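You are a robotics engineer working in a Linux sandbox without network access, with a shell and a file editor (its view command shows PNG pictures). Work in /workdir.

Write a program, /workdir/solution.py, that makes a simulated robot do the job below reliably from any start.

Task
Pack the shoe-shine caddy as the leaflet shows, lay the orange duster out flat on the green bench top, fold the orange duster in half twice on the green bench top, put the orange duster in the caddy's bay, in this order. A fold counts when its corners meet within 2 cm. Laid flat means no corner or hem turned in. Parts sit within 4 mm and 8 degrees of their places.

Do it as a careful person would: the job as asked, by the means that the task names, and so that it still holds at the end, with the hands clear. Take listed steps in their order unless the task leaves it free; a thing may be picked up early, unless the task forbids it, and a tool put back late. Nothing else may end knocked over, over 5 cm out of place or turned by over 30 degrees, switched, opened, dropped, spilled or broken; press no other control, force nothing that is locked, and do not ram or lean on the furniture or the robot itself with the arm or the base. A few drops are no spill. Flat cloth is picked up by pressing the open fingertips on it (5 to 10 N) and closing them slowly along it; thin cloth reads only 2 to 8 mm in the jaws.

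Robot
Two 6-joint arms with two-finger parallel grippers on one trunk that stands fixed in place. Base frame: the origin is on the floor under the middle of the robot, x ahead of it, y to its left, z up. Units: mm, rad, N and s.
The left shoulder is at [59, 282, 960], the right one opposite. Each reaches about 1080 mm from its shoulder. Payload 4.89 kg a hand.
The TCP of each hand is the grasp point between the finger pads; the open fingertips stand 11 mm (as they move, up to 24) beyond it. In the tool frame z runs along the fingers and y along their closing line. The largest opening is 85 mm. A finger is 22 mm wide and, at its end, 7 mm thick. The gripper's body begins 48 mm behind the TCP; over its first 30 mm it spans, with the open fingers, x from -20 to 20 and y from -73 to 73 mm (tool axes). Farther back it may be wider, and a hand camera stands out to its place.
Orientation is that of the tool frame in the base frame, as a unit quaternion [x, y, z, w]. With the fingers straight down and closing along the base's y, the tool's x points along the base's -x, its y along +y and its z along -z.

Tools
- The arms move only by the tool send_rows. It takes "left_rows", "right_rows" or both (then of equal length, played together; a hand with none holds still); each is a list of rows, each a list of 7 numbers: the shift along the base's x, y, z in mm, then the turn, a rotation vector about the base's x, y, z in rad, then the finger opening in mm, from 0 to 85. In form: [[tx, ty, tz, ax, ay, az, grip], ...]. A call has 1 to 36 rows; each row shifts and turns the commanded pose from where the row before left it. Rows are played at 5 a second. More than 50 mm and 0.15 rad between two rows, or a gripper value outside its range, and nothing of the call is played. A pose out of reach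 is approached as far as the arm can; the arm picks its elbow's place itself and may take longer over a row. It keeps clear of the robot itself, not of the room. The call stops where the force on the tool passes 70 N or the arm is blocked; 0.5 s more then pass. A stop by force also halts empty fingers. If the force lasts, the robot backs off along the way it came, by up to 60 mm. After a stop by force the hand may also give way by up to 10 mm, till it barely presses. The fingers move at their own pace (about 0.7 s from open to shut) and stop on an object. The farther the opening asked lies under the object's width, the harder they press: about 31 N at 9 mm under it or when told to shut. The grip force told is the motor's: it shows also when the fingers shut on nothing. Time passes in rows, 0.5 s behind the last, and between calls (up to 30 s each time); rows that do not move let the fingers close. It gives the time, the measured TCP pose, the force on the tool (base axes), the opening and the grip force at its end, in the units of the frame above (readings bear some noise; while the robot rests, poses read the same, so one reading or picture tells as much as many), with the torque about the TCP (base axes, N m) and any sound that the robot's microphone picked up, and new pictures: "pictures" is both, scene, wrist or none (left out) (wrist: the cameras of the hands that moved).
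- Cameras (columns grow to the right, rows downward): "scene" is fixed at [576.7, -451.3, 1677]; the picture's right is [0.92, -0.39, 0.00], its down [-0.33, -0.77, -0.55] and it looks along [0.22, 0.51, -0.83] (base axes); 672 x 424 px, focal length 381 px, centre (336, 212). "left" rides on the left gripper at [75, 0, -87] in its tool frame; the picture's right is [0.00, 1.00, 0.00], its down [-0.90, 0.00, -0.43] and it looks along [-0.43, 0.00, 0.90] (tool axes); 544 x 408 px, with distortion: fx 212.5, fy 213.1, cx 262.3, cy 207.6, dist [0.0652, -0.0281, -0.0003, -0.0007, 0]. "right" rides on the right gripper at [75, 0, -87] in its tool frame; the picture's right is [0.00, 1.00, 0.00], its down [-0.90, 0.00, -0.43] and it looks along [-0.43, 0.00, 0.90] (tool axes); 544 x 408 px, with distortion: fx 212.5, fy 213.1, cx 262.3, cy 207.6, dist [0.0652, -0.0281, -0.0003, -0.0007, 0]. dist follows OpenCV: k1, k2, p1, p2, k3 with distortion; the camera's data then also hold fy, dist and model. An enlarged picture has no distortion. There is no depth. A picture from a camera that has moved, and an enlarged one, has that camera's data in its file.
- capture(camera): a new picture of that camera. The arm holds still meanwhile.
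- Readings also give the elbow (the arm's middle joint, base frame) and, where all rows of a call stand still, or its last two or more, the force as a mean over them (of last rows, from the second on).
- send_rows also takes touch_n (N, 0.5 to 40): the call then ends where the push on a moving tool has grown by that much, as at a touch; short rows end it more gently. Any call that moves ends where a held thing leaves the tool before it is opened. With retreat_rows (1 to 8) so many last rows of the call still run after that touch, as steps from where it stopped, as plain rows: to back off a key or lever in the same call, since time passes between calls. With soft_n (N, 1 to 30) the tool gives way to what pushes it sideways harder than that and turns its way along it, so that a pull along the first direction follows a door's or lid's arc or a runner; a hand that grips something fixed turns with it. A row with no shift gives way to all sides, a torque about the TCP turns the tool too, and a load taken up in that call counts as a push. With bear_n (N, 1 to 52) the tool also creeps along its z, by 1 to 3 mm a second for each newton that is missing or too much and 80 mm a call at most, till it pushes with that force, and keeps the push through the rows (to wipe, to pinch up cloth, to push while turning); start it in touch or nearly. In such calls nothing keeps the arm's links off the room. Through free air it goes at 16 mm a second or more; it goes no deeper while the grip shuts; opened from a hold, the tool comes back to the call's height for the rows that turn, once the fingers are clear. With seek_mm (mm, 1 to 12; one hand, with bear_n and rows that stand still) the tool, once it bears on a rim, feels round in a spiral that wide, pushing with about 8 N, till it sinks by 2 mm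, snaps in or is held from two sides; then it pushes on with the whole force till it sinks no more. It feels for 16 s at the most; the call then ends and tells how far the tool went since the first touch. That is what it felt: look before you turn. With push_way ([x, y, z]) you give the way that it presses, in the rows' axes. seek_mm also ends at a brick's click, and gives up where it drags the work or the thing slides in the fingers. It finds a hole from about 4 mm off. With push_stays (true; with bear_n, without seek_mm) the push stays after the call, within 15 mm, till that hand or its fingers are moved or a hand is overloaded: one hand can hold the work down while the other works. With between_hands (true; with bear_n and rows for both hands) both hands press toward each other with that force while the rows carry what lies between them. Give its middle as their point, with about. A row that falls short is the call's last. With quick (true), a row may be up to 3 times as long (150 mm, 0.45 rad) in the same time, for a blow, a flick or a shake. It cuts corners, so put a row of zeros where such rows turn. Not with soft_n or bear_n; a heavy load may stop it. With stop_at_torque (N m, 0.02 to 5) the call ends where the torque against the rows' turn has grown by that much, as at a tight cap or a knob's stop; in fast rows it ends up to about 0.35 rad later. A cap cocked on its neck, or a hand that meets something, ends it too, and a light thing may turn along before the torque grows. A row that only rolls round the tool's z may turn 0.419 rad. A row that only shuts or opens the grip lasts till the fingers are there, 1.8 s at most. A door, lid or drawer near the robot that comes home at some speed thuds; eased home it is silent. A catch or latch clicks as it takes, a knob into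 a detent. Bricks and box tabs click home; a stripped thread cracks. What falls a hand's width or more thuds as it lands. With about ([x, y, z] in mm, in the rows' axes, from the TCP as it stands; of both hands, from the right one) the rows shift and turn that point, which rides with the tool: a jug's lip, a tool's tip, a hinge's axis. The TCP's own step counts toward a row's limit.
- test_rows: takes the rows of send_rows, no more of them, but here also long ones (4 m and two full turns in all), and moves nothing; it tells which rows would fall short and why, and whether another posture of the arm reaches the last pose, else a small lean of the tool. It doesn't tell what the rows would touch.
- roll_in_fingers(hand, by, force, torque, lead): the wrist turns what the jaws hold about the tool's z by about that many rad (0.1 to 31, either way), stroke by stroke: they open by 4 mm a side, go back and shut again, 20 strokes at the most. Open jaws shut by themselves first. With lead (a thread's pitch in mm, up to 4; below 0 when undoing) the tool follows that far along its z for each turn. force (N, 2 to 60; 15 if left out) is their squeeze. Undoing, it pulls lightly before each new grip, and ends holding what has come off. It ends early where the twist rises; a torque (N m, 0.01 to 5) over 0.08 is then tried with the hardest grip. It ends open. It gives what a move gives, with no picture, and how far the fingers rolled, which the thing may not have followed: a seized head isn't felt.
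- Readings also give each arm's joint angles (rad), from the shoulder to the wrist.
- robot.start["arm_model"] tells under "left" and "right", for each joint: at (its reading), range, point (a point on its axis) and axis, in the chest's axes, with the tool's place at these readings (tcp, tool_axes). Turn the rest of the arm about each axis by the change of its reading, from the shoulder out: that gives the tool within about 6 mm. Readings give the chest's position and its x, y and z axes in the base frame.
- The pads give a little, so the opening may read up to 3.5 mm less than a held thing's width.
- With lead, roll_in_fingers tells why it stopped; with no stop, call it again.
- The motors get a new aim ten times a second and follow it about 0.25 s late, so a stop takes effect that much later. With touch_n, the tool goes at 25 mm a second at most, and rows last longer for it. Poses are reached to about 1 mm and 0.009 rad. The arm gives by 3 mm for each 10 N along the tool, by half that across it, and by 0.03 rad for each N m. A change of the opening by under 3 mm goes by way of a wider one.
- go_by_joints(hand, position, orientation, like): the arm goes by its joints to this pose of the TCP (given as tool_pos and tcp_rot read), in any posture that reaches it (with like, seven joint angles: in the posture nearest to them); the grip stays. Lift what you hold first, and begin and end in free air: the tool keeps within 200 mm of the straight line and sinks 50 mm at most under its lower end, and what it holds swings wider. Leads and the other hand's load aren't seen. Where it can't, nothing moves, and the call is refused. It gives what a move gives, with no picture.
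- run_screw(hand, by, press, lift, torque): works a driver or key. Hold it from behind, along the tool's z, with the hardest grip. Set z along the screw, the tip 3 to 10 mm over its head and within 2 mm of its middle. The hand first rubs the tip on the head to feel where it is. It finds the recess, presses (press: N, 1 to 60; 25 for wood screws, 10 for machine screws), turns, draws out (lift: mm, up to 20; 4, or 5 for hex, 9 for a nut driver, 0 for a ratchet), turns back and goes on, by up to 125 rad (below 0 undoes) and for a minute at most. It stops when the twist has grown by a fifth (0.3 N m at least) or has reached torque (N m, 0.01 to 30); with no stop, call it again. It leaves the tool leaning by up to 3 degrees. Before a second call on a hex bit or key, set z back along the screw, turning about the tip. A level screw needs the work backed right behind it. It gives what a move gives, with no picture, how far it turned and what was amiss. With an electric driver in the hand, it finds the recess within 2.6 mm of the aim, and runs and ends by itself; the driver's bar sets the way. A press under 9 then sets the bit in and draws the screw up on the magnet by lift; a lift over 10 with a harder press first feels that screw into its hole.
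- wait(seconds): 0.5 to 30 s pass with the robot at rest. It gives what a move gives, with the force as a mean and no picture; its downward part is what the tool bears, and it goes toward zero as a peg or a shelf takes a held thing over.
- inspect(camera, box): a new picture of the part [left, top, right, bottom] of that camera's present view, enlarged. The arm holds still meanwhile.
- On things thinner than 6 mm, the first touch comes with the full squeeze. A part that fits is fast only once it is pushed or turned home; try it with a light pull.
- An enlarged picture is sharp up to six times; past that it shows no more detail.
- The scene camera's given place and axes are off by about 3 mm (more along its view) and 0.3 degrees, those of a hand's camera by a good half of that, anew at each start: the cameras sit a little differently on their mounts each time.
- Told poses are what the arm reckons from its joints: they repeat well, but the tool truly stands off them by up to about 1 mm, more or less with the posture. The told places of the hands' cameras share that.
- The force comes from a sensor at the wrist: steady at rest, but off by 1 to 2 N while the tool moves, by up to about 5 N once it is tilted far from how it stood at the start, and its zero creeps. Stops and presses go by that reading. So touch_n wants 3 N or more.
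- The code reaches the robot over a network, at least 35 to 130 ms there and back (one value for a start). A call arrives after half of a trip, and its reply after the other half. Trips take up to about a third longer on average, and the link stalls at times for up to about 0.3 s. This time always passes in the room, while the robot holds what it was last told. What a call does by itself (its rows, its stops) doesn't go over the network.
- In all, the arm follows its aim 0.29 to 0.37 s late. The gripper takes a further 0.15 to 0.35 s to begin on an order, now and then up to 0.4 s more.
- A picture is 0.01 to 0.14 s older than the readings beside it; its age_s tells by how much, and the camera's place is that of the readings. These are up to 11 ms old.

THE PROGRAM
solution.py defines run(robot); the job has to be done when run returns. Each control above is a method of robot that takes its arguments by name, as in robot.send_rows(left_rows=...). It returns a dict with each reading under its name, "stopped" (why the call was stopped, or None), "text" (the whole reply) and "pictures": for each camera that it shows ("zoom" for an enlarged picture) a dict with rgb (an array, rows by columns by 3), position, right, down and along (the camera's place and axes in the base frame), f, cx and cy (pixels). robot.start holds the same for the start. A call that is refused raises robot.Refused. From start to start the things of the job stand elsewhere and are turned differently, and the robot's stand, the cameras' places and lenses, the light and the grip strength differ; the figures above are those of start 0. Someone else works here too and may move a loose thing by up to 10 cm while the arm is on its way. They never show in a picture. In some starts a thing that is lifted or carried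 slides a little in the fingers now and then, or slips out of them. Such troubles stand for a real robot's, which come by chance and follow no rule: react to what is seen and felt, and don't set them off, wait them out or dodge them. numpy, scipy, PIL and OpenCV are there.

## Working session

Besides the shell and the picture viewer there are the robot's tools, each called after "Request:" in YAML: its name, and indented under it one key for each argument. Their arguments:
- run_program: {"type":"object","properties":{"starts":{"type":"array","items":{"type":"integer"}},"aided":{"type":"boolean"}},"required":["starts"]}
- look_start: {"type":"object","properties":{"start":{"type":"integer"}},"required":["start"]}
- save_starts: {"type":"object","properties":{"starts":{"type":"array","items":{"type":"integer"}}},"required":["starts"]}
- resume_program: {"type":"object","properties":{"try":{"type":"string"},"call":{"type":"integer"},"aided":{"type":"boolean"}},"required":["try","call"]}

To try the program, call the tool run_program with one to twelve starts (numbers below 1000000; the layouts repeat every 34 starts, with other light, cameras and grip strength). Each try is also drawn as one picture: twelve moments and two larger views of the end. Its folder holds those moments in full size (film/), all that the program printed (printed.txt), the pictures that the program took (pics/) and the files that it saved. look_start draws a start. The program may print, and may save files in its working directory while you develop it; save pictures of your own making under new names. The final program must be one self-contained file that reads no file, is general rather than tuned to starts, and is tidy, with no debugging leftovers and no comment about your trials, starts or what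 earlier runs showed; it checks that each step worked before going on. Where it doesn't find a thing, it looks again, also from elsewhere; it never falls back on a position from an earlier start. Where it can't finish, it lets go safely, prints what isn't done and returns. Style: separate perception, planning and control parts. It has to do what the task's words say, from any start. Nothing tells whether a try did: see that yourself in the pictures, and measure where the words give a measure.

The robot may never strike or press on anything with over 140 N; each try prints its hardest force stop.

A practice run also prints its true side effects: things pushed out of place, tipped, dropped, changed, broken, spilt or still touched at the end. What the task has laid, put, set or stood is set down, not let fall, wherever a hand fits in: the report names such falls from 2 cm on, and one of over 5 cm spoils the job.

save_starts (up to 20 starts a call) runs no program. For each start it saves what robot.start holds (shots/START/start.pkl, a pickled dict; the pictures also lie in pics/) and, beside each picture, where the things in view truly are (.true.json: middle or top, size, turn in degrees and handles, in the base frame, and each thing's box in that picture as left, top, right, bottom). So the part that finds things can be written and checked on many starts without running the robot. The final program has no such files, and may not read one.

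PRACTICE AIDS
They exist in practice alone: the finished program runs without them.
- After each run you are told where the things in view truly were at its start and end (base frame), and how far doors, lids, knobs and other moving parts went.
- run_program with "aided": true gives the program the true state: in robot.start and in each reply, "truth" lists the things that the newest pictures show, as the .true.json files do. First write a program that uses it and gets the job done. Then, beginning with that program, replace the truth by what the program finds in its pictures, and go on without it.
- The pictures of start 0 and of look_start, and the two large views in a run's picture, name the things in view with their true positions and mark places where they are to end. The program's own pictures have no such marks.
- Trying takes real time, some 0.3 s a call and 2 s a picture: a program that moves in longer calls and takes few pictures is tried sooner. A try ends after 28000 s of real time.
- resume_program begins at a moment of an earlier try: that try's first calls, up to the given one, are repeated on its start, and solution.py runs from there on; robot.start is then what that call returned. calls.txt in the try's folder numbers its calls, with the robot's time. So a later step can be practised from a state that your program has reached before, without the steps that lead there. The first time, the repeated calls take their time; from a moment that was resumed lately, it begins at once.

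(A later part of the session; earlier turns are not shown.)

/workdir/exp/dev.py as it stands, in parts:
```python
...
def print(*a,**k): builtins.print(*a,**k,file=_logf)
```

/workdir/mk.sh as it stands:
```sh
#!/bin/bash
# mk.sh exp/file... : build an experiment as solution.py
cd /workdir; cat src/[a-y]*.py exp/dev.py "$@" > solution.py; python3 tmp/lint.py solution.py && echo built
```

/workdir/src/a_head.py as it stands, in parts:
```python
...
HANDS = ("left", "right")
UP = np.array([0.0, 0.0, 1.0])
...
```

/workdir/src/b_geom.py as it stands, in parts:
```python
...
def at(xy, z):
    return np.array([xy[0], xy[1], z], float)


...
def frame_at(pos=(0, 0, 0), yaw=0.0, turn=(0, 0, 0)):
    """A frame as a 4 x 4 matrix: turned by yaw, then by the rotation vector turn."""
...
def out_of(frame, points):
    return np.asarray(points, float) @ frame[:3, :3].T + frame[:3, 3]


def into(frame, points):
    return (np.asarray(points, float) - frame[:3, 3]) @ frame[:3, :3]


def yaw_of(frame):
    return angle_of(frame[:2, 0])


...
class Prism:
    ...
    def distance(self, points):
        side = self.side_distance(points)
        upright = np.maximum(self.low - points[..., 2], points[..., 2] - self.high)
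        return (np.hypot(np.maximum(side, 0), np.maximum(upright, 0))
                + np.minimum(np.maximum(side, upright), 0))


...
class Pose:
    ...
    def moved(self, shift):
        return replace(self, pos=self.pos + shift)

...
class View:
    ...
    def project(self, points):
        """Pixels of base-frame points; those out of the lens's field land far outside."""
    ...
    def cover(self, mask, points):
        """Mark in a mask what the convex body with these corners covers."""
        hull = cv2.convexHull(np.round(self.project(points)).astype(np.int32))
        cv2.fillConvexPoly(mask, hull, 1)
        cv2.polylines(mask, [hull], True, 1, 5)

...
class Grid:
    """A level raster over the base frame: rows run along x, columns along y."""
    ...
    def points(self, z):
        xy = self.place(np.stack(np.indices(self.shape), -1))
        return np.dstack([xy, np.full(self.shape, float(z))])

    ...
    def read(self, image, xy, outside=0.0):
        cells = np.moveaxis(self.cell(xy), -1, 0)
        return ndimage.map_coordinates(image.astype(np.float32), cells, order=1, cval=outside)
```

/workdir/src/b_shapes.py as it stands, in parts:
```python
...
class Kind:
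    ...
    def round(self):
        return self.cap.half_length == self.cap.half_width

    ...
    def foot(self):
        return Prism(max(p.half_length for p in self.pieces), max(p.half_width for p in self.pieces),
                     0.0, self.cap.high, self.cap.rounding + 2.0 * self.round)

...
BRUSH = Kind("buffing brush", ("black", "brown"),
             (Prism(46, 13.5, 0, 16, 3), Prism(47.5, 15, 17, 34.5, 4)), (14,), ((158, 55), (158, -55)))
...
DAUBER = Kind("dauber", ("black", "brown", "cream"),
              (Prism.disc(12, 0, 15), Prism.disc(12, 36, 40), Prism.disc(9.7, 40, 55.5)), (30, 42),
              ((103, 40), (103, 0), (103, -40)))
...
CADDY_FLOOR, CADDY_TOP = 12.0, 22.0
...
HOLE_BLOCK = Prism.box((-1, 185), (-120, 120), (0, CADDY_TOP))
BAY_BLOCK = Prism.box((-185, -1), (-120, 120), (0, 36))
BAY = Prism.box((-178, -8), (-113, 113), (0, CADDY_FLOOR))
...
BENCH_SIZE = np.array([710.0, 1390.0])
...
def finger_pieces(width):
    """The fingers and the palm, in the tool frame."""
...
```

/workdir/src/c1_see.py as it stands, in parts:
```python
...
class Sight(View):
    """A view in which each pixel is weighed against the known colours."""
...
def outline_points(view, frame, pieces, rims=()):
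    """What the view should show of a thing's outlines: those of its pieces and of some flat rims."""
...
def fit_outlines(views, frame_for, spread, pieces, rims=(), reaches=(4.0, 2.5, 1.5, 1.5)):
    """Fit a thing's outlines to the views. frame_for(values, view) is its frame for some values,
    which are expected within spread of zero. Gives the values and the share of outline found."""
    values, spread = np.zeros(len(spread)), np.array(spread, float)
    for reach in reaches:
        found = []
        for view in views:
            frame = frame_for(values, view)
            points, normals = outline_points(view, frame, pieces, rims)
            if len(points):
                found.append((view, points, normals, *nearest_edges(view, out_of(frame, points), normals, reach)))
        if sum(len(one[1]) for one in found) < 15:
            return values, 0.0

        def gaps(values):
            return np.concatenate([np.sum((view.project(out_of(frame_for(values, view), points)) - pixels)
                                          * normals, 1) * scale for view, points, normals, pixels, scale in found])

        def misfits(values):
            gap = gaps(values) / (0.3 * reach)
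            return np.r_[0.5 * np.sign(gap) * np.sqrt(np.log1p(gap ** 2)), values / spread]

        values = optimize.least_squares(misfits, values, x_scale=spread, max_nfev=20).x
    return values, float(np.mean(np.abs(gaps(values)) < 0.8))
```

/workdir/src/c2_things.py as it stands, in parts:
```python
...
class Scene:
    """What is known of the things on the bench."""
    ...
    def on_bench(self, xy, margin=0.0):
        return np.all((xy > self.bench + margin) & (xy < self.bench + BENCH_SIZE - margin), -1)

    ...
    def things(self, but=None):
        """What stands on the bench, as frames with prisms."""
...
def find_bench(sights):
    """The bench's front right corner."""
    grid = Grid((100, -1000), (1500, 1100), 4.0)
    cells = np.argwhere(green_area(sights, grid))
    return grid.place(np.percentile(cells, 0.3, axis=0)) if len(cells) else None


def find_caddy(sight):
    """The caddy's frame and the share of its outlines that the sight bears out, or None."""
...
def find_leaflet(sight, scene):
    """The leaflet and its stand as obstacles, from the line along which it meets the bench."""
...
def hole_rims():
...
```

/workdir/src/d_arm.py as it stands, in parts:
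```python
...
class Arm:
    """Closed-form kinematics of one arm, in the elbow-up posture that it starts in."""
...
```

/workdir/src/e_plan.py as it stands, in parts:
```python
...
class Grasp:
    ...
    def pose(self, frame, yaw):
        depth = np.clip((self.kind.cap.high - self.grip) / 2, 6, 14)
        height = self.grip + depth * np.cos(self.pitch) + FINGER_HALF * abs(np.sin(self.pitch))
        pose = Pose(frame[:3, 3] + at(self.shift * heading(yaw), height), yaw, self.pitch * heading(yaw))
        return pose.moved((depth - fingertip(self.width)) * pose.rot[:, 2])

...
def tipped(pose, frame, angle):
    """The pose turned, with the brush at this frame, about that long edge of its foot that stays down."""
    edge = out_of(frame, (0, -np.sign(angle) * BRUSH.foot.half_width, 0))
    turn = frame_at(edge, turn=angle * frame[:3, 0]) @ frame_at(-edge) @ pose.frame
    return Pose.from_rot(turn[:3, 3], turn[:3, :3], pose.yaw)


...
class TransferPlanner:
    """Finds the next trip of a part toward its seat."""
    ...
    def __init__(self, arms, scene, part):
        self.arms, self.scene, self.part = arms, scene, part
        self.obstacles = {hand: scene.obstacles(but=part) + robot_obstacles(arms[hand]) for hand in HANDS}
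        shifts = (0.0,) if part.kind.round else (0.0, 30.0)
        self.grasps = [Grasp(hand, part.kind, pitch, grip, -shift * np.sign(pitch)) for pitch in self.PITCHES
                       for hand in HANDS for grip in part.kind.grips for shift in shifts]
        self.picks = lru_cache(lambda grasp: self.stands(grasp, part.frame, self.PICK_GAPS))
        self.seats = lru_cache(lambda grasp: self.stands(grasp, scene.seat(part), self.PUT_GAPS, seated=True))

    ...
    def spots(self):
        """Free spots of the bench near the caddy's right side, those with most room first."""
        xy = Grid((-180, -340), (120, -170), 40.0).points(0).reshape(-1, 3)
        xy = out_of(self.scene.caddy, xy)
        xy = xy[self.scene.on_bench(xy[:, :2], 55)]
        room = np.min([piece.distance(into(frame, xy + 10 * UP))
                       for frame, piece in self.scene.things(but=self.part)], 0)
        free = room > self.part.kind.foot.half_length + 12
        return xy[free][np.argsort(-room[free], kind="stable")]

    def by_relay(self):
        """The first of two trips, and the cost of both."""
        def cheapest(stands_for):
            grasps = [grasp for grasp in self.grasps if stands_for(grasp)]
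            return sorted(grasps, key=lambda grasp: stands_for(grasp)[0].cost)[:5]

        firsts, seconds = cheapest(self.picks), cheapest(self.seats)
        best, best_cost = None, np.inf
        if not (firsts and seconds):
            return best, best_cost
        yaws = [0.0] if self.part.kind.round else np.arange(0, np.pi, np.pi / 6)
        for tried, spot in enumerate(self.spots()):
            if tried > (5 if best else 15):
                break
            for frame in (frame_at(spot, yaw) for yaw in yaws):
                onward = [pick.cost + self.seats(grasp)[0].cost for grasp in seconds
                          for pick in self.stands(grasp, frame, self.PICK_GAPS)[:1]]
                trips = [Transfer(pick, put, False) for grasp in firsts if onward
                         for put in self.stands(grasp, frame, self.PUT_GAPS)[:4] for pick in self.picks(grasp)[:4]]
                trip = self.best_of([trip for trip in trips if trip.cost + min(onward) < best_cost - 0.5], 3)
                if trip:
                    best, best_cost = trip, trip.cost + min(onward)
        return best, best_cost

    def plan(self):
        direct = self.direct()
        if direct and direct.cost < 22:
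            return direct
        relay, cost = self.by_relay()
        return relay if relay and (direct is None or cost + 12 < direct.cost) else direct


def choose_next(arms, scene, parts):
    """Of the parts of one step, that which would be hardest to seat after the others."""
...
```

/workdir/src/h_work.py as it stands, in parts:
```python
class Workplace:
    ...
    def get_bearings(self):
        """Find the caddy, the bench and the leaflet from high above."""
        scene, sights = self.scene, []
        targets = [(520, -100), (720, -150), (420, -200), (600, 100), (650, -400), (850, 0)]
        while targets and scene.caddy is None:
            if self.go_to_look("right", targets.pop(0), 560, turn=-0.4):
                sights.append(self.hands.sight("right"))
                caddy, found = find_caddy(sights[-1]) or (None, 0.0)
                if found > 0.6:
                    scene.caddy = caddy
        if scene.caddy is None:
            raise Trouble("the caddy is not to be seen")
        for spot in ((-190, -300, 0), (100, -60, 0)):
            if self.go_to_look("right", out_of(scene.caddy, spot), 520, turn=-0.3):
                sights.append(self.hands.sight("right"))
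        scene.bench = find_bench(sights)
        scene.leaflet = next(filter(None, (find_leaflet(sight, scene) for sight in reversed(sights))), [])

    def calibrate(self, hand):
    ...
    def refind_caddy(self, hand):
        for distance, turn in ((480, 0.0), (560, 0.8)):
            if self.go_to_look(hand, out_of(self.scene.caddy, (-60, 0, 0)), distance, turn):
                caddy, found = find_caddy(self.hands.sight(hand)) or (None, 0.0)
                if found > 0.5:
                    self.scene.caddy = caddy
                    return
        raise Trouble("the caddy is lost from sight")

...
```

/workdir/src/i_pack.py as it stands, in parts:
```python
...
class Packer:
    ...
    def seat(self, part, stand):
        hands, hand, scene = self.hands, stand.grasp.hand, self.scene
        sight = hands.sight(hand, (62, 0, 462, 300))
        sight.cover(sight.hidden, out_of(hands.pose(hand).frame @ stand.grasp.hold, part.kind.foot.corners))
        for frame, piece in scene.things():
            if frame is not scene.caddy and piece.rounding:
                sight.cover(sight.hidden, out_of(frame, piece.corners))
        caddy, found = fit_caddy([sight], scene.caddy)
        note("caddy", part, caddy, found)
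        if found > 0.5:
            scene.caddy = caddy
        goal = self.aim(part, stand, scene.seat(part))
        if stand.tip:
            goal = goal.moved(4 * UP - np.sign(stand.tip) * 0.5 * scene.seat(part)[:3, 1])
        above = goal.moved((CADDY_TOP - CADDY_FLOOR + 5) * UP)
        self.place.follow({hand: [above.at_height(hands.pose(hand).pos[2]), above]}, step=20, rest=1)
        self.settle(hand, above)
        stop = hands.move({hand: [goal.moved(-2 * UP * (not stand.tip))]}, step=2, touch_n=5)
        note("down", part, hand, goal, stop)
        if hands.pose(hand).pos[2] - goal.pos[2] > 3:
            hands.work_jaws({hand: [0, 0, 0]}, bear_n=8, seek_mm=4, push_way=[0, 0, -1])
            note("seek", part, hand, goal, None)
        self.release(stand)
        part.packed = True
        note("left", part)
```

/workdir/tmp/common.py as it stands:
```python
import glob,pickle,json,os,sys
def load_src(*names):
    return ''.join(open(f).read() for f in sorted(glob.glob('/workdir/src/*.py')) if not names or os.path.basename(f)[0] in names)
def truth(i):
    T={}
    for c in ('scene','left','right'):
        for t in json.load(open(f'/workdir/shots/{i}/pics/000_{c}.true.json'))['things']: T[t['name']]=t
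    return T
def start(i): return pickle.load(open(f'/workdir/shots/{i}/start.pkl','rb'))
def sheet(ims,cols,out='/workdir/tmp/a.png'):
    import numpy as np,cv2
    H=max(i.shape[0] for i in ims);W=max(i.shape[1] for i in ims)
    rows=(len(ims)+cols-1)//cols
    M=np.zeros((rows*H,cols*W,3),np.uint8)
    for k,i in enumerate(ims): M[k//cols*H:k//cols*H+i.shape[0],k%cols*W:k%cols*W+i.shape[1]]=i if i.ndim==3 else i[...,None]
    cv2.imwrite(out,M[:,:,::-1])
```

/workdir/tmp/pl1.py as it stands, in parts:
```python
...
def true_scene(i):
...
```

```bash
cd /workdir && python3 - <<'EOF'
s=open('src/e_plan.py').read()
s=s.replace('''    """The pose turned, with the brush at this frame, about that long edge of its foot that stays down."""
    edge = out_of(frame, (0, -np.sign(angle) * BRUSH.foot.half_width, 0))
    turn = frame_at(edge, turn=angle * frame[:3, 0]) @ frame_at(-edge) @ pose.frame
''','''    """The pose changed so that a brush, instead of sitting at this frame, leans half-way in its slot."""
    if not angle:
        return pose
    edge = out_of(frame, (0, -np.sign(angle) * BRUSH.foot.half_width, 0))
    lifted = edge + 4 * UP + 0.4 * np.sign(angle) * frame[:3, 1]
    turn = frame_at(lifted, turn=angle * frame[:3, 0]) @ frame_at(-edge) @ pose.frame
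''')
s=s.replace('''        """Free spots of the bench near the caddy's right side, those with most room first."""
        xy = Grid((-180, -340), (120, -170), 40.0).points(0).reshape(-1, 3)
        xy = out_of(self.scene.caddy, xy)
        xy = xy[self.scene.on_bench(xy[:, :2], 55)]
        room = np.min([piece.distance(into(frame, xy + 10 * UP))
                       for frame, piece in self.scene.things(but=self.part)], 0)
        free = room > self.part.kind.foot.half_length + 12
        return xy[free][np.argsort(-room[free], kind="stable")]
''','''        """Free spots to stand the part on: the roomiest by the caddy's right side, then the bay."""
        scene = self.scene
        spots = out_of(scene.caddy, Grid((-180, -340), (120, -170), 30.0).points(0).reshape(-1, 3))
        spots = spots[scene.on_bench(spots[:, :2], 55)]
        room = np.min([piece.distance(into(frame, spots + 10 * UP))
                       for frame, piece in scene.things(but=self.part)], 0)
        roomy = [i for i in np.argsort(-room)[:6] if room[i] > self.part.kind.foot.half_length + 10]
        in_bay = [out_of(scene.caddy, at(BAY.middle, CADDY_FLOOR) + (0, y, 0)) for y in (0, -35, 35)]
        return [*spots[roomy], *([] if self.part.kind is DAUBER else in_bay)]
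''')
s=s.replace('''        for tried, spot in enumerate(self.spots()):
            if tried > (5 if best else 15):
                break
''','''        for spot in self.spots():
''')
s=s.replace("trip.cost + min(onward) < best_cost - 0.5]","trip.cost + min(onward) < best_cost - 3]")
s=s.replace("for shift in shifts]","for shift in shifts if pitch or not shift]")
open('src/e_plan.py','w').write(s)
s=open('src/i_pack.py').read()
s=s.replace('''        if stand.tip:
            goal = goal.moved(4 * UP - np.sign(stand.tip) * 0.5 * scene.seat(part)[:3, 1])
''','')
open('src/i_pack.py','w').write(s)
EOF
./mk.sh exp/cl.py exp/pk.py; cd tmp; cat >> pl1.py <<'EOF'
EOF
python3 - <<'EOF'
exec(open('pl1.py').read().split("if __name__")[0])
import time
s=start(0); arms={h:Arm(s,h) for h in HANDS}
for by in (0,50,100,150,200):
    sc=true_scene(0); sh=np.array([0,by-200,0]); sc.bench=sc.bench+sh[:2]; sc.caddy[:3,3]+=sh
    for p in sc.parts: p.frame[:3,3]+=sh
    for f,_ in sc.leaflet: f[:3,3]+=sh
    o=''; t0=time.time()
    for k in range(2):
        p=choose_next(arms,sc,[q for q in sc.loose if q.kind is BRUSH]); o+=' | '+p.colour
        for leg in range(3):
            tr=TransferPlanner(arms,sc,p).plan()
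            if tr is None: o+=' FAIL'; break
            g=tr.pick.grasp; o+=f" {g.hand[0].upper()}{g.pitch:+.1f}/{g.shift}/{tr.pick.cost:.0f}+{tr.put.cost:.0f} tip{tr.put.tip:.2f} z{tr.put.frame[2,3]}"
            if tr.seats: break
            p.frame=tr.put.frame
        p.packed=True
    print(by,o,round(time.time()-t0))
EOF
```

```text
built
0  | black R+0.6/-0.0/1+35 tip-0.23 z752.0 | brown R-0.6/0.0/1+23 tip-0.12 z752.0 7
50  | black R-0.6/0.0/1+44 tip-0.30 z752.0 | brown R-0.6/0.0/1+28 tip-0.18 z752.0 7
100  | black R+0.0/-0.0/0+0 tip0.00 z740.0 L+0.6/-30.0/5+35 tip-0.20 z752.0 | brown R-0.6/0.0/1+34 tip-0.23 z752.0 7
150  | black R+0.0/-0.0/0+0 tip0.00 z740.0 L+0.6/-30.0/4+29 tip-0.15 z752.0 | brown R-0.6/0.0/2+42 tip-0.28 z752.0 7
200  | black R+0.2/-0.0/0+0 tip0.00 z740.0 L+0.8/-0.0/3+27 tip-0.15 z752.0 | brown L-0.6/0.0/2+39 tip-0.25 z752.0 7
```

Request:
run_program:
  starts: [4,0,11,1]
  aided: true

```text
start 4: the program ran to its end; ended at 20 s after 13 calls; force stops 0; side effects: none; picture: runs/013_start4/film.png
truly, at the start (base frame, mm): black wax tin middle [537.0, -234.0, 753.0], turned -76.0 degrees; brown wax tin middle [432.0, -182.0, 753.0], turned -95.0 degrees; cream wax tin middle [706.0, -188.0, 753.0], turned -79.0 degrees; black dauber middle [473.0, -276.0, 768.0], turned 114.0 degrees; brown dauber middle [429.0, -257.0, 768.0], turned 0.0 degrees; cream dauber middle [871.0, -229.0, 768.0], turned 145.0 degrees; blue cream pot middle [538.0, -308.0, 763.0], turned 33.0 degrees; red cream pot middle [456.0, -363.0, 763.0], turned -6.0 degrees; black buffing brush middle [798.0, -309.0, 758.0], turned -176.0 degrees; brown buffing brush middle [572.0, -427.0, 758.0], turned 36.0 degrees; orange duster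 middle [626.0, 339.0, 758.0], its own corners [[654.0, 450.0, 741.0], [696.0, 309.0, 748.0], [659.0, 290.0, 766.0], [533.0, 413.0, 746.0]], 30% lying open; green bench top top [730.0, 100.0, 740.0], turned -90.0 degrees; caddy's bay top [502.0, -10.0, 752.0], turned -90.0 degrees; shoe-shine caddy middle [595.0, -10.0, 758.0], turned -90.0 degrees
truly, at the end (base frame, mm): black wax tin middle [537.0, -234.0, 753.0], turned -76.0 degrees; brown wax tin middle [432.0, -182.0, 753.0], turned -95.0 degrees; cream wax tin middle [706.0, -188.0, 753.0], turned -79.0 degrees; black dauber middle [473.0, -276.0, 768.0], turned 114.0 degrees; brown dauber middle [429.0, -257.0, 768.0], turned 0.0 degrees; cream dauber middle [871.0, -229.0, 768.0], turned 145.0 degrees; blue cream pot middle [538.0, -308.0, 763.0], turned 33.0 degrees; red cream pot middle [456.0, -363.0, 763.0], turned -6.0 degrees; black buffing brush middle [798.0, -309.0, 758.0], turned -176.0 degrees; brown buffing brush middle [572.0, -427.0, 758.0], turned 36.0 degrees; orange duster middle [626.0, 339.0, 758.0], its own corners [[654.0, 450.0, 741.0], [696.0, 309.0, 748.0], [659.0, 290.0, 766.0], [533.0, 413.0, 746.0]], 30% lying open; green bench top top [730.0, 100.0, 740.0], turned -90.0 degrees; caddy's bay top [502.0, -10.0, 752.0], turned -90.0 degrees; leaflet middle [926.0, 59.0, 873.0], turned -85.0 degrees

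start 0: the program ran to its end; ended at 16 s after 10 calls; force stops 0; side effects: none; picture: runs/013_start0/film.png
truly, at the start (base frame, mm): black wax tin middle [823.0, -332.0, 753.0], turned -115.0 degrees; brown wax tin middle [1027.0, -99.0, 753.0], turned -137.0 degrees; cream wax tin middle [790.0, -181.0, 753.0], turned 71.0 degrees; black dauber middle [660.0, -64.0, 768.0], turned -72.0 degrees; brown dauber middle [950.0, -296.0, 768.0], turned 159.0 degrees; cream dauber middle [759.0, -250.0, 768.0], turned 91.0 degrees; blue cream pot middle [651.0, -170.0, 763.0], turned 173.0 degrees; red cream pot middle [992.0, -215.0, 763.0], turned -117.0 degrees; black buffing brush middle [867.0, -148.0, 758.0], turned -107.0 degrees; brown buffing brush middle [742.0, -83.0, 758.0], turned 31.0 degrees; orange duster middle [845.0, 373.0, 761.0], its own corners [[934.0, 401.0, 745.0], [909.0, 325.0, 742.0], [880.0, 336.0, 767.0], [758.0, 459.0, 742.0]], 26% lying open; green bench top top [980.0, 200.0, 740.0], turned -90.0 degrees; caddy's bay top [752.0, 90.0, 752.0], turned -90.0 degrees; shoe-shine caddy middle [845.0, 90.0, 758.0], turned -90.0 degrees
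truly, at the end (base frame, mm): black wax tin middle [823.0, -332.0, 753.0], turned -115.0 degrees; brown wax tin middle [1027.0, -99.0, 753.0], turned -137.0 degrees; cream wax tin middle [790.0, -181.0, 753.0], turned 71.0 degrees; black dauber middle [660.0, -64.0, 768.0], turned -72.0 degrees; brown dauber middle [950.0, -296.0, 768.0], turned 159.0 degrees; cream dauber middle [759.0, -250.0, 768.0], turned 91.0 degrees; blue cream pot middle [651.0, -170.0, 763.0], turned 173.0 degrees; red cream pot middle [992.0, -215.0, 763.0], turned -117.0 degrees; black buffing brush middle [867.0, -148.0, 758.0], turned -107.0 degrees; brown buffing brush middle [742.0, -83.0, 758.0], turned 31.0 degrees; orange duster middle [845.0, 373.0, 761.0], its own corners [[934.0, 401.0, 745.0], [909.0, 325.0, 742.0], [880.0, 336.0, 767.0], [758.0, 459.0, 742.0]], 26% lying open; green bench top top [980.0, 200.0, 740.0], turned -90.0 degrees; caddy's bay top [752.0, 90.0, 752.0], turned -90.0 degrees

start 11: the program ran to its end; ended at 20 s after 13 calls; force stops 0; side effects: none; picture: runs/013_start11/film.png
truly, at the start (base frame, mm): black wax tin middle [813.0, -287.0, 753.0], turned 88.0 degrees; brown wax tin middle [756.0, -409.0, 753.0], turned 71.0 degrees; cream wax tin middle [889.0, -453.0, 753.0], turned 163.0 degrees; black dauber middle [678.0, -552.0, 768.0], turned 163.0 degrees; brown dauber middle [677.0, -342.0, 768.0], turned -52.0 degrees; cream dauber middle [713.0, -487.0, 768.0], turned 85.0 degrees; blue cream pot middle [837.0, -375.0, 763.0], turned -173.0 degrees; red cream pot middle [761.0, -508.0, 763.0], turned 84.0 degrees; black buffing brush middle [949.0, -285.0, 758.0], turned 31.0 degrees; brown buffing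 brush middle [1066.0, -384.0, 758.0], turned 42.0 degrees; orange duster middle [775.0, 155.0, 757.0], its own corners [[875.0, 199.0, 761.0], [830.0, 110.0, 745.0], [753.0, 41.0, 746.0], [697.0, 244.0, 748.0]], 33% lying open; green bench top top [980.0, 0.0, 740.0], turned -90.0 degrees; caddy's bay top [752.0, -110.0, 752.0], turned -90.0 degrees
truly, at the end (base frame, mm): black wax tin middle [813.0, -287.0, 753.0], turned 88.0 degrees; brown wax tin middle [756.0, -409.0, 753.0], turned 71.0 degrees; cream wax tin middle [889.0, -453.0, 753.0], turned 163.0 degrees; black dauber middle [678.0, -552.0, 768.0], turned 163.0 degrees; brown dauber middle [677.0, -342.0, 768.0], turned -52.0 degrees; cream dauber middle [713.0, -487.0, 768.0], turned 85.0 degrees; blue cream pot middle [837.0, -375.0, 763.0], turned -173.0 degrees; red cream pot middle [761.0, -508.0, 763.0], turned 84.0 degrees; black buffing brush middle [949.0, -285.0, 758.0], turned 31.0 degrees; brown buffing brush middle [1066.0, -384.0, 758.0], turned 42.0 degrees; orange duster middle [775.0, 155.0, 757.0], its own corners [[875.0, 199.0, 761.0], [830.0, 110.0, 745.0], [753.0, 41.0, 746.0], [697.0, 244.0, 748.0]], 33% lying open; green bench top top [980.0, 0.0, 740.0], turned -90.0 degrees; caddy's bay top [752.0, -110.0, 752.0], turned -90.0 degrees

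start 1: the program ran to its end; ended at 21 s after 13 calls; force stops 0; side effects: none; picture: runs/013_start1/film.png
truly, at the start (base frame, mm): black wax tin middle [677.0, -275.0, 753.0], turned 169.0 degrees; brown wax tin middle [339.0, -584.0, 753.0], turned 58.0 degrees; cream wax tin middle [659.0, -384.0, 753.0], turned 124.0 degrees; black dauber middle [540.0, -263.0, 768.0], turned -1.0 degrees; brown dauber middle [447.0, -262.0, 768.0], turned -107.0 degrees; cream dauber middle [614.0, -275.0, 768.0], turned 22.0 degrees; blue cream pot middle [555.0, -454.0, 763.0], turned -143.0 degrees; red cream pot middle [333.0, -419.0, 763.0], turned -132.0 degrees; black buffing brush middle [359.0, -297.0, 758.0], turned 46.0 degrees; brown buffing brush middle [423.0, -402.0, 758.0], turned 7.0 degrees; orange duster middle [448.0, 146.0, 758.0], its own corners [[555.0, 169.0, 784.0], [494.0, 78.0, 742.0], [459.0, 98.0, 761.0], [400.0, 259.0, 747.0]], 30% lying open; green bench top top [630.0, 0.0, 740.0], turned -90.0 degrees; caddy's bay top [402.0, -110.0, 752.0], turned -90.0 degrees; shoe-shine caddy middle [495.0, -110.0, 758.0], turned -90.0 degrees; leaflet middle [841.0, -80.0, 873.0], turned -87.0 degrees
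truly, at the end (base frame, mm): black wax tin middle [677.0, -275.0, 753.0], turned 169.0 degrees; brown wax tin middle [339.0, -584.0, 753.0], turned 58.0 degrees; cream wax tin middle [659.0, -384.0, 753.0], turned 124.0 degrees; black dauber middle [540.0, -263.0, 768.0], turned -1.0 degrees; brown dauber middle [447.0, -262.0, 768.0], turned -107.0 degrees; cream dauber middle [614.0, -275.0, 768.0], turned 22.0 degrees; blue cream pot middle [555.0, -454.0, 763.0], turned -143.0 degrees; red cream pot middle [333.0, -419.0, 763.0], turned -132.0 degrees; black buffing brush middle [359.0, -297.0, 758.0], turned 46.0 degrees; brown buffing brush middle [423.0, -402.0, 758.0], turned 7.0 degrees; orange duster middle [448.0, 146.0, 758.0], its own corners [[555.0, 169.0, 784.0], [494.0, 78.0, 742.0], [459.0, 98.0, 761.0], [400.0, 259.0, 747.0]], 30% lying open; green bench top top [630.0, 0.0, 740.0], turned -90.0 degrees; caddy's bay top [402.0, -110.0, 752.0], turned -90.0 degrees; leaflet middle [841.0, -80.0, 873.0], turned -87.0 degrees
```

```bash
cd /workdir/runs; cat 013_start4/dev.txt | cut -c1-220
```

```text
GAVE UP the caddy is not to be seen
real 21.01505446434021
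```

```bash
cd /workdir/tmp && cat > p3.py <<'EOF'
from common import *
import time
exec(load_src('a','b','c','d'))
np.set_printoptions(precision=1,suppress=True,linewidth=200)
ims=[]
for f in sys.argv[1:]:
  for n,c,p,t in pickle.load(open(f+'/log.pkl','rb')):
    if c=='zoom': continue
    v=Sight(p); tool=v.frame@np.linalg.inv(np.array([[0,-.9,-.43,75],[1,0,0,0],[0,-.43,.9,-87],[0,0,0,1]]))
    for piece in finger_pieces(85): v.cover(v.hidden,out_of(tool,piece.corners))
    t0=time.time(); r=find_caddy(v); im=v.rgb.copy(); im[v.hidden>0]//=2; im[v.hidden>0,2]+=60
    if r:
        print(f[-8:],n,r[0][:2,3],round(np.degrees(yaw_of(r[0])),1),round(r[1],2),round(time.time()-t0,1))
        pts,_=outline_points(v,r[0],(HOLE_BLOCK,BAY_BLOCK),hole_rims())
        for q in v.project(out_of(r[0],pts))[::2]: cv2.circle(im,tuple(np.round(q).astype(int)),1,(255,0,255),-1)
    else: print(f[-8:],n,None)
    ims.append(im)
sheet(ims[:6],3)
EOF
python3 p3.py ../runs/013_start4 ../runs/013_start0
```

```text
3_start4 3 [595.8 -10.6] 0.2 0.54 0.6
3_start4 5 [595.3  -9.7] -0.0 0.52 0.6
3_start4 7 [596.1  -9.6] -0.1 0.48 0.6
3_start4 9 [595.3 -10.4] -0.1 0.57 0.6
3_start4 11 [658.2  55. ] 89.9 0.36 0.6
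3_start4 13 [686.7 -36.8] 95.7 0.29 0.6
3_start0 3 [847.   89.5] -0.3 0.45 0.6
3_start0 5 [845.5  90.2] 0.0 0.46 0.6
3_start0 7 [846.2  95.8] -1.1 0.32 0.6
3_start0 9 [847.8  86.5] 0.2 0.37 0.6
```

View /workdir/tmp/a.png

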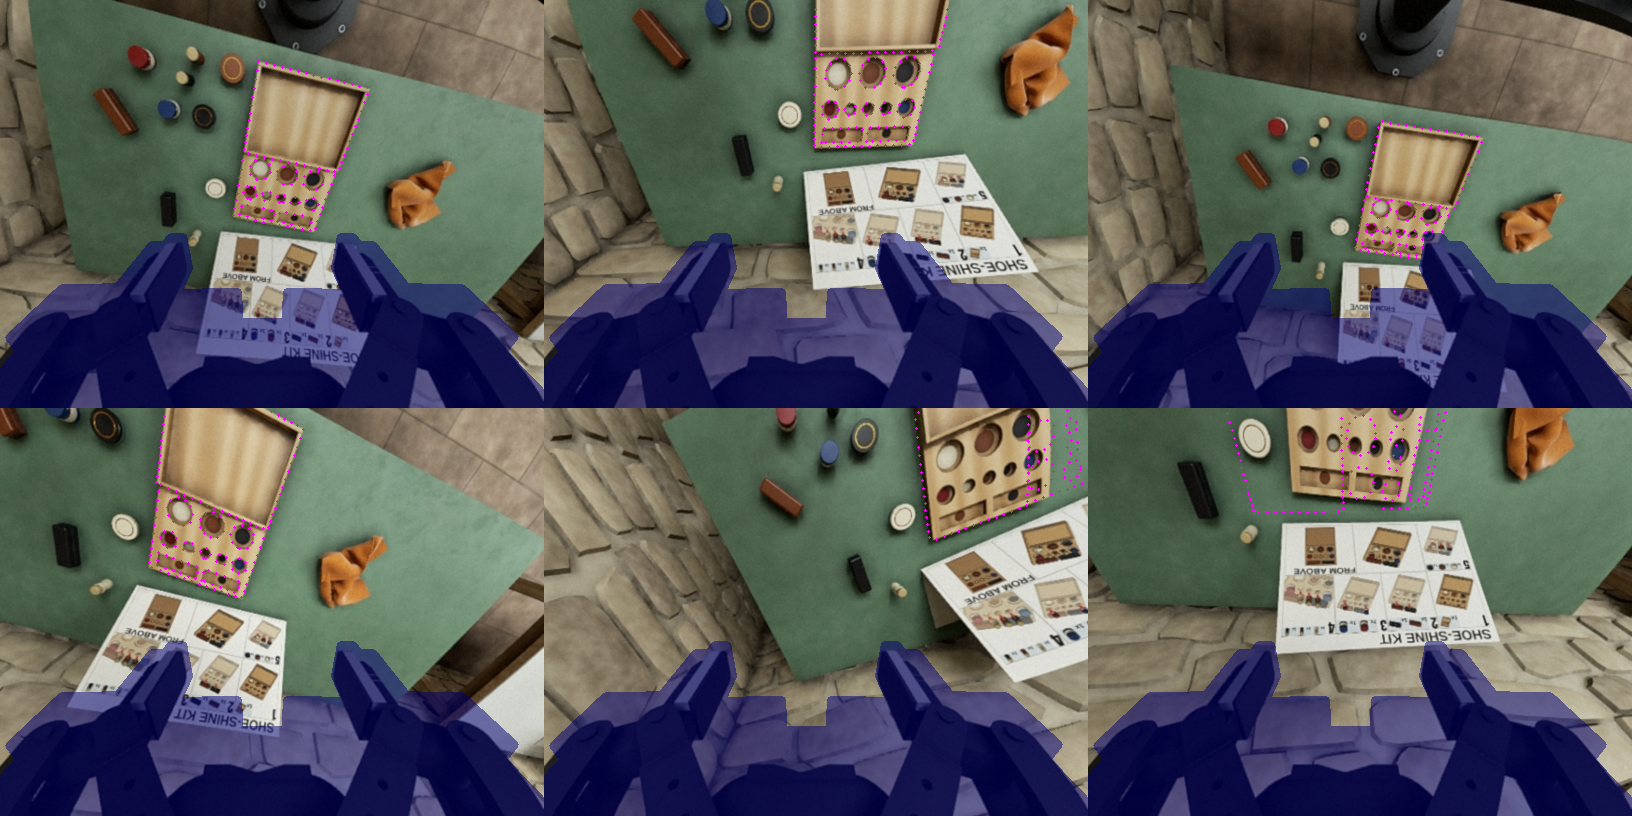

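```bash
cd /workdir && python3 - <<'EOF'
s=open('src/c1_see.py').read()
s=s.replace("    return values, float(np.mean(np.abs(gaps(values)) < 0.8))","    return values, float(np.mean(np.abs(gaps(values)) < np.maximum(np.concatenate([one[4] for one in found]), 0.8)))")
open('src/c1_see.py','w').write(s)
EOF
cd tmp; cat >> p3.py <<'EOF'
for f in sys.argv[1:]:
    S=[]
    for n,c,p,t in pickle.load(open(f+'/log.pkl','rb')):
        v=Sight(p); tool=v.frame@np.linalg.inv(np.array([[0,-.9,-.43,75],[1,0,0,0],[0,-.43,.9,-87],[0,0,0,1]]))
        for piece in finger_pieces(85): v.cover(v.hidden,out_of(tool,piece.corners))
        S.append(v)
    sc=Scene([]); sc.bench=find_bench(S[:3]); print(sc.bench+BENCH_SIZE/2,[[(f[:2,3],round(np.degrees(yaw_of(f)),1),round(p.half_width)) for f,p in find_leaflet(v,sc)[1:]] for v in S])
EOF
python3 p3.py ../runs/013_start{4,0,11,1}; cd ..; ./mk.sh exp/cl.py exp/pk.py
```

```text
3_start4 3 [595.8 -10.6] 0.2 0.93 0.6
3_start4 5 [595.3  -9.7] -0.0 0.84 0.6
3_start4 7 [596.1  -9.6] -0.1 0.92 0.6
3_start4 9 [595.3 -10.4] -0.1 0.95 0.7
3_start4 11 [658.2  55. ] 89.9 0.63 0.7
3_start4 13 [686.7 -36.8] 95.7 0.57 0.6
3_start0 3 [847.   89.5] -0.3 0.94 0.6
3_start0 5 [845.5  90.2] 0.0 0.9 0.7
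3_start0 7 [846.2  95.8] -1.1 0.76 0.7
3_start0 9 [847.8  86.5] 0.2 0.87 0.7
_start11 3 [ 847.2 -112.5] -0.0 0.92 0.7
_start11 5 [ 846.6 -111.9] 0.1 0.87 0.7
_start11 7 [ 847.6 -112.5] 0.1 0.87 0.7
_start11 9 [ 846.2 -113.8] -0.2 0.93 0.7
_start11 11 [ 846.9 -111. ] 0.1 0.92 0.7
_start11 13 [ 845.2 -111.9] -0.0 0.92 0.7
3_start1 3 [ 491.3 -111.8] 0.3 0.88 0.7
3_start1 5 [ 558.5 -118. ] -88.2 0.6 0.7
3_start1 7 [ 491.3 -110.9] 0.5 0.86 0.7
3_start1 9 [ 505.  -114.6] 0.3 0.7 0.7
3_start1 11 [ 581.3 -107. ] -94.6 0.54 0.7
3_start1 13 None
[727.  99.] [[(array([841. ,  21.5]), np.float64(5.0), 244)], [(array([838. ,  54.5]), np.float64(4.9), 218)], [(array([844. , -32.5]), np.float64(5.1), 298)], [(array([838.,  50.]), np.float64(4.9), 217)], [(array([838.,  29.]), np.float64(4.8), 236)], [(array([836.5,  54.5]), np.float64(4.8), 218)]]
[975. 191.] [[], [(array([1107.,  -17.]), np.float64(-1.9), 324)], [], [(array([1114.5,  172. ]), np.float64(-2.0), 291)]]
[979.  -5.] [[], [(array([1111. ,  -64.5]), np.float64(4.7), 271)], [], [], [(array([1103.5,    9. ]), np.float64(4.6), 224)], [(array([1105. ,   -4.5]), np.float64(4.6), 215)]]
[623.  -1.] [[(array([750.5, -86. ]), np.float64(3.5), 216)], [(array([747.5, -84.5]), np.float64(3.5), 218)], [(array([ 750.5, -107. ]), np.float64(3.5), 234)], [(array([750.5, -92. ]), np.float64(3.6), 216)], [(array([747.5, -74. ]), np.float64(3.3), 219)], [(array([747.5, -87.5]), np.float64(3.6), 218)]]
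built
```

```bash
cd /workdir && python3 - <<'EOF'
s=open('src/h_work.py').read()
s=s.replace('''                if found > 0.6:
                    scene.caddy = caddy''','''                if found > 0.8:
                    scene.caddy = caddy''')
s=s.replace("(100, -60, 0)):","(170, 0, 0)):")
s=s.replace('''        scene.leaflet = next(filter(None, (find_leaflet(sight, scene) for sight in reversed(sights))), [])
''','''        scene.leaflet = min(filter(None, (find_leaflet(sight, scene) for sight in sights)),
                            key=lambda pieces: pieces[0][1].half_width, default=[])
''')
s=s.replace("                if found > 0.5:\n                    self.scene.caddy","                if found > 0.65:\n                    self.scene.caddy")
open('src/h_work.py','w').write(s)
EOF
./mk.sh exp/cl.py exp/pk.py
```

```text
built
```

Request:
run_program:
  starts: [4,0]
  aided: true

```text
start 4: the program ran to its end; ended at 736 s after 417 calls; force stops 0; side effects: none; picture: runs/014_start4/film.png
truly, at the start (base frame, mm): black wax tin middle [537.0, -234.0, 753.0], turned -76.0 degrees; brown wax tin middle [432.0, -182.0, 753.0], turned -95.0 degrees; cream wax tin middle [706.0, -188.0, 753.0], turned -79.0 degrees; black dauber middle [473.0, -276.0, 768.0], turned 114.0 degrees; brown dauber middle [429.0, -257.0, 768.0], turned 0.0 degrees; cream dauber middle [871.0, -229.0, 768.0], turned 145.0 degrees; blue cream pot middle [538.0, -308.0, 763.0], turned 33.0 degrees; red cream pot middle [456.0, -363.0, 763.0], turned -6.0 degrees; black buffing brush middle [798.0, -309.0, 758.0], turned -176.0 degrees; brown buffing brush middle [572.0, -427.0, 758.0], turned 36.0 degrees; orange duster middle [626.0, 339.0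, 758.0], its own corners [[654.0, 450.0, 741.0], [696.0, 309.0, 748.0], [659.0, 290.0, 766.0], [533.0, 413.0, 746.0]], 30% lying open; green bench top top [730.0, 100.0, 740.0], turned -90.0 degrees; caddy's bay top [502.0, -10.0, 752.0], turned -90.0 degrees; shoe-shine caddy middle [595.0, -10.0, 758.0], turned -90.0 degrees
truly, at the end (base frame, mm): black wax tin middle [537.0, -234.0, 753.0], turned -76.0 degrees; brown wax tin middle [432.0, -182.0, 753.0], turned -95.0 degrees; cream wax tin middle [706.0, -188.0, 753.0], turned -79.0 degrees; black dauber middle [473.0, -275.0, 768.0], turned 114.0 degrees; brown dauber middle [429.0, -257.0, 768.0], turned 0.0 degrees; cream dauber middle [871.0, -229.0, 768.0], turned 145.0 degrees; blue cream pot middle [696.0, 74.0, 775.0], turned 34.0 degrees; red cream pot middle [698.0, -97.0, 775.0], turned -6.0 degrees; black buffing brush middle [751.0, 45.0, 770.0], turned -90.0 degrees; brown buffing brush middle [752.0, -64.0, 776.0], turned 91.0 degrees; orange duster middle [626.0, 339.0, 758.0], its own corners [[654.0, 450.0, 741.0], [696.0, 309.0, 748.0], [659.0, 290.0, 766.0], [533.0, 413.0, 746.0]], 30% lying open; green bench top top [730.0, 100.0, 740.0], turned -90.0 degrees; caddy's bay top [502.0, -11.0, 752.0], turned -90.0 degrees; shoe-shine caddy middle [595.0, -11.0, 758.0], turned -90.0 degrees

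start 0: the program ran to its end; ended at 184 s after 140 calls; force stops 0; side effects: none; picture: runs/014_start0/film.png
truly, at the start (base frame, mm): black wax tin middle [823.0, -332.0, 753.0], turned -115.0 degrees; brown wax tin middle [1027.0, -99.0, 753.0], turned -137.0 degrees; cream wax tin middle [790.0, -181.0, 753.0], turned 71.0 degrees; black dauber middle [660.0, -64.0, 768.0], turned -72.0 degrees; brown dauber middle [950.0, -296.0, 768.0], turned 159.0 degrees; cream dauber middle [759.0, -250.0, 768.0], turned 91.0 degrees; blue cream pot middle [651.0, -170.0, 763.0], turned 173.0 degrees; red cream pot middle [992.0, -215.0, 763.0], turned -117.0 degrees; black buffing brush middle [867.0, -148.0, 758.0], turned -107.0 degrees; brown buffing brush middle [742.0, -83.0, 758.0], turned 31.0 degrees; orange duster middle [845.0, 373.0, 761.0], its own corners [[934.0, 401.0, 745.0], [909.0, 325.0, 742.0], [880.0, 336.0, 767.0], [758.0, 459.0, 742.0]], 26% lying open; green bench top top [980.0, 200.0, 740.0], turned -90.0 degrees; caddy's bay top [752.0, 90.0, 752.0], turned -90.0 degrees; shoe-shine caddy middle [845.0, 90.0, 758.0], turned -90.0 degrees
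truly, at the end (base frame, mm): black wax tin middle [823.0, -332.0, 753.0], turned -115.0 degrees; brown wax tin middle [1027.0, -99.0, 753.0], turned -137.0 degrees; cream wax tin middle [790.0, -181.0, 753.0], turned 71.0 degrees; black dauber middle [660.0, -64.0, 768.0], turned -72.0 degrees; brown dauber middle [950.0, -296.0, 768.0], turned 159.0 degrees; cream dauber middle [759.0, -250.0, 768.0], turned 91.0 degrees; blue cream pot middle [651.0, -170.0, 763.0], turned 173.0 degrees; red cream pot middle [992.0, -215.0, 763.0], turned -117.0 degrees; black buffing brush middle [867.0, -148.0, 758.0], turned -107.0 degrees; brown buffing brush middle [742.0, -83.0, 758.0], turned 31.0 degrees; orange duster middle [845.0, 373.0, 761.0], its own corners [[934.0, 401.0, 745.0], [909.0, 325.0, 742.0], [880.0, 336.0, 767.0], [758.0, 459.0, 742.0]], 26% lying open; green bench top top [980.0, 200.0, 740.0], turned -90.0 degrees; caddy's bay top [752.0, 90.0, 752.0], turned -90.0 degrees
```

```bash
cd /workdir/runs; cat 014_start4/dev.txt | cut -c1-220
```

```text
bench err [-3. -1.] caddy err [ 0.8 -0.6] leaflet [(array([836.5,  53. ]), np.float64(4.9), np.float64(216.632289923232))] [926.0, 59.0, 873.0]
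mount [ 1.4 -1.4  0.6] caddy err [-2.6 -0.6]
[47 94.3] pick black buffing brush right pitch 0.0 grip 14 yaw 0.06 open 52.0 found 0.78 moved [-0.3 -1.4] err [-3.3 -1.1] -0.0
[52 102.6] gripped black buffing brush 30.1 31.9 [0.4, -0.3, 1.0]
[54 107.7] caddy black buffing brush found 0.89 moved [-2.1 -0.1] yaw 0.01
[55 107.7] held black buffing brush found 0.89 yaw 1.57 tip 0.00 foot shift [-0.6  3.9 -0.5] tilt 8.0 true (array([0.6, 3.7, 0.6]), 1)
[57 111.5] down black buffing brush [ 0.1 -0.2 10.3] [0.3, 0.0, -0.6] stopped in row 6 (right hand):
      call 58 send_rows the right tool went since the first touch: [-0.5, -2.2, -10.5]|stopped in row 3 (right hand): it sank and bears again, or is held from two sides; the commanded pose is now the measured one
[58 120.8] seek black buffing brush [-0.1 -2.3 -1.6] [0.6, -0.7, 0.0] 
[60 124.0] left black buffing brush
[88 166.9] pick brown buffing brush right pitch 0.0 grip 14 yaw 0.62 open 52.0 found 0.80 moved [-1.1 -2. ] err [-2.2 -1.3] -0.7
[93 174.8] gripped brown buffing brush 30.1 31.5 [0.1, -0.2, -0.4]
[95 179.6] caddy brown buffing brush found 0.73 moved [0.1 0.1] yaw -0.01
[96 179.6] held brown buffing brush found 0.95 yaw 1.56 tip 0.00 foot shift [-0.6  2.2 -0.8] tilt 7.1 true (array([ 0.4,  2.2, -0. ]), 0)
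[98 183.2] down brown buffing brush [ 0.3  0.1 10.7] [0.4, -0.9, 0.3] stopped in row 5 (right hand):
      call 99 send_rows the right tool went since the first touch: [0.5, -0.8, -5.5]|stopped in row 3 (right hand): it sank and bears again, or is held from two sides; the commanded pose is now the measured one
[99 186.3] seek brown buffing brush [ 1.1 -1.2  4.3] [0.0, 0.0, 0.5] 
[101 189.3] left brown buffing brush
[129 236.8] pick blue cream pot right pitch 0.0 grip 22 yaw 0.00 open 58.0 found 0.77 moved [-0.7  0.3] err [-2.2 -0.6] 
[134 244.6] gripped blue cream pot 35.6 32.2 [0.6, -0.3, 0.0]
[136 249.8] caddy blue cream pot found 0.98 moved [ 0.2 -0.4] yaw 0.07
[137 249.8] held blue cream pot found 0.90 yaw -0.00 tip 0.00 foot shift [ 1.7 -0.5  1.2] tilt 6.2 true (array([ 3.2, -0.1, -0.3]), 0)
[141 255.6] down blue cream pot [-0.2 -0.   9.1] [0.0, -0.1, -1.3] stopped in row 6 (right hand):
      call 142 send_rows the right tool went since the first touch: [-2.3, -1.2, -0.1]
[142 273.5] seek blue cream pot [-2.4 -0.8 -0.2] [-1.8, 1.3, 7.8] 
[144 277.3] left blue cream pot
[172 320.0] pick red cream pot right pitch 0.0 grip 22 yaw 0.26 open 58.0 found 0.79 moved [-0.5 -0.4] err [-2.2 -1.3] 
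[177 327.9] gripped red cream pot 36.4 31.2 [-0.3, 0.4, 0.0]
[179 333.1] caddy red cream pot found 0.97 moved [-0.1 -1.3] yaw 0.03
[180 333.1] held red cream pot found 0.76 yaw 0.26 tip 0.00 foot shift [ 6.4  1.3 -0.3] tilt 12.3 true (array([ 2.5,  0. , -0.3]), 0)
[184 339.7] down red cream pot [-0.3  1.   0.5] [-0.6, -0.3, 4.0] 
[186 343.1] left red cream pot
[214 394.7] pick black dauber right pitch 0.0 grip 42 yaw 2.09 open 41.4 found 0.89 moved [ 0.1 -0.5] err [-1.9  0.2] 
[219 402.6] gripped black dauber 21.6 31.5 [0.4, -0.8, 0.7]
black dauber: the jaws did not close on it; looking again
[247 450.0] pick black dauber right pitch 0.0 grip 42 yaw 2.09 open 41.4 found 0.89 moved [-0.3 -0.5] err [-2.1  0.3] 
[252 458.0] gripped black dauber 21.6 31.9 [0.2, -0.7, 0.9]
black dauber: the jaws did not close on it; looking again
[280 506.5] pick black dauber right pitch 0.0 grip 42 yaw 2.09 open 41.4 found 0.89 moved [ 0.1 -0.5] err [-1.   0.2] 
[285 514.3] gripped black dauber 21.6 31.4 [0.2, -0.5, 0.2]
black dauber: the jaws did not close on it; looking again
[313 560.6] pick black dauber right pitch 0.0 grip 42 yaw -1.05 open 41.4 found 0.89 moved [-0.2 -0.9] err [-0.8 -0.4] 
[316 566.3] gripped black dauber 21.6 31.9 [-0.2, 0.4, 0.6]
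black dauber: the jaws did not close on it; looking again
[344 616.9] pick black dauber right pitch 0.0 grip 42 yaw 2.09 open 41.4 found 0.89 moved [-0.3 -0.4] err [-1.2  0.4] 
[349 625.0] gripped black dauber 21.6 31.3 [0.2, -0.3, 0.6]
black dauber: the jaws did not close on it; looking again
[377 670.1] pick black dauber right pitch 0.0 grip 42 yaw -1.31 open 41.4 found 0.88 moved [ 0.5 -0.6] err [-1.8 -1.2] 
[382 678.1] gripped black dauber 21.6 31.8 [0.6, 0.5, 0.3]
black dauber: the jaws did not close on it; looking again
[410 724.8] pick black dauber right pitch 0.0 grip 42 yaw 2.09 open 41.4 found 0.88 moved [ 0.6 -0.5] err [-1.7 -0.8] 
[415 732.7] gripped black dauber 21.6 31.7 [0.2, -0.1, 1.2]
black dauber: the jaws did not close on it; looking again
GAVE UP the black dauber is not in its place
real 691.950071811676
```

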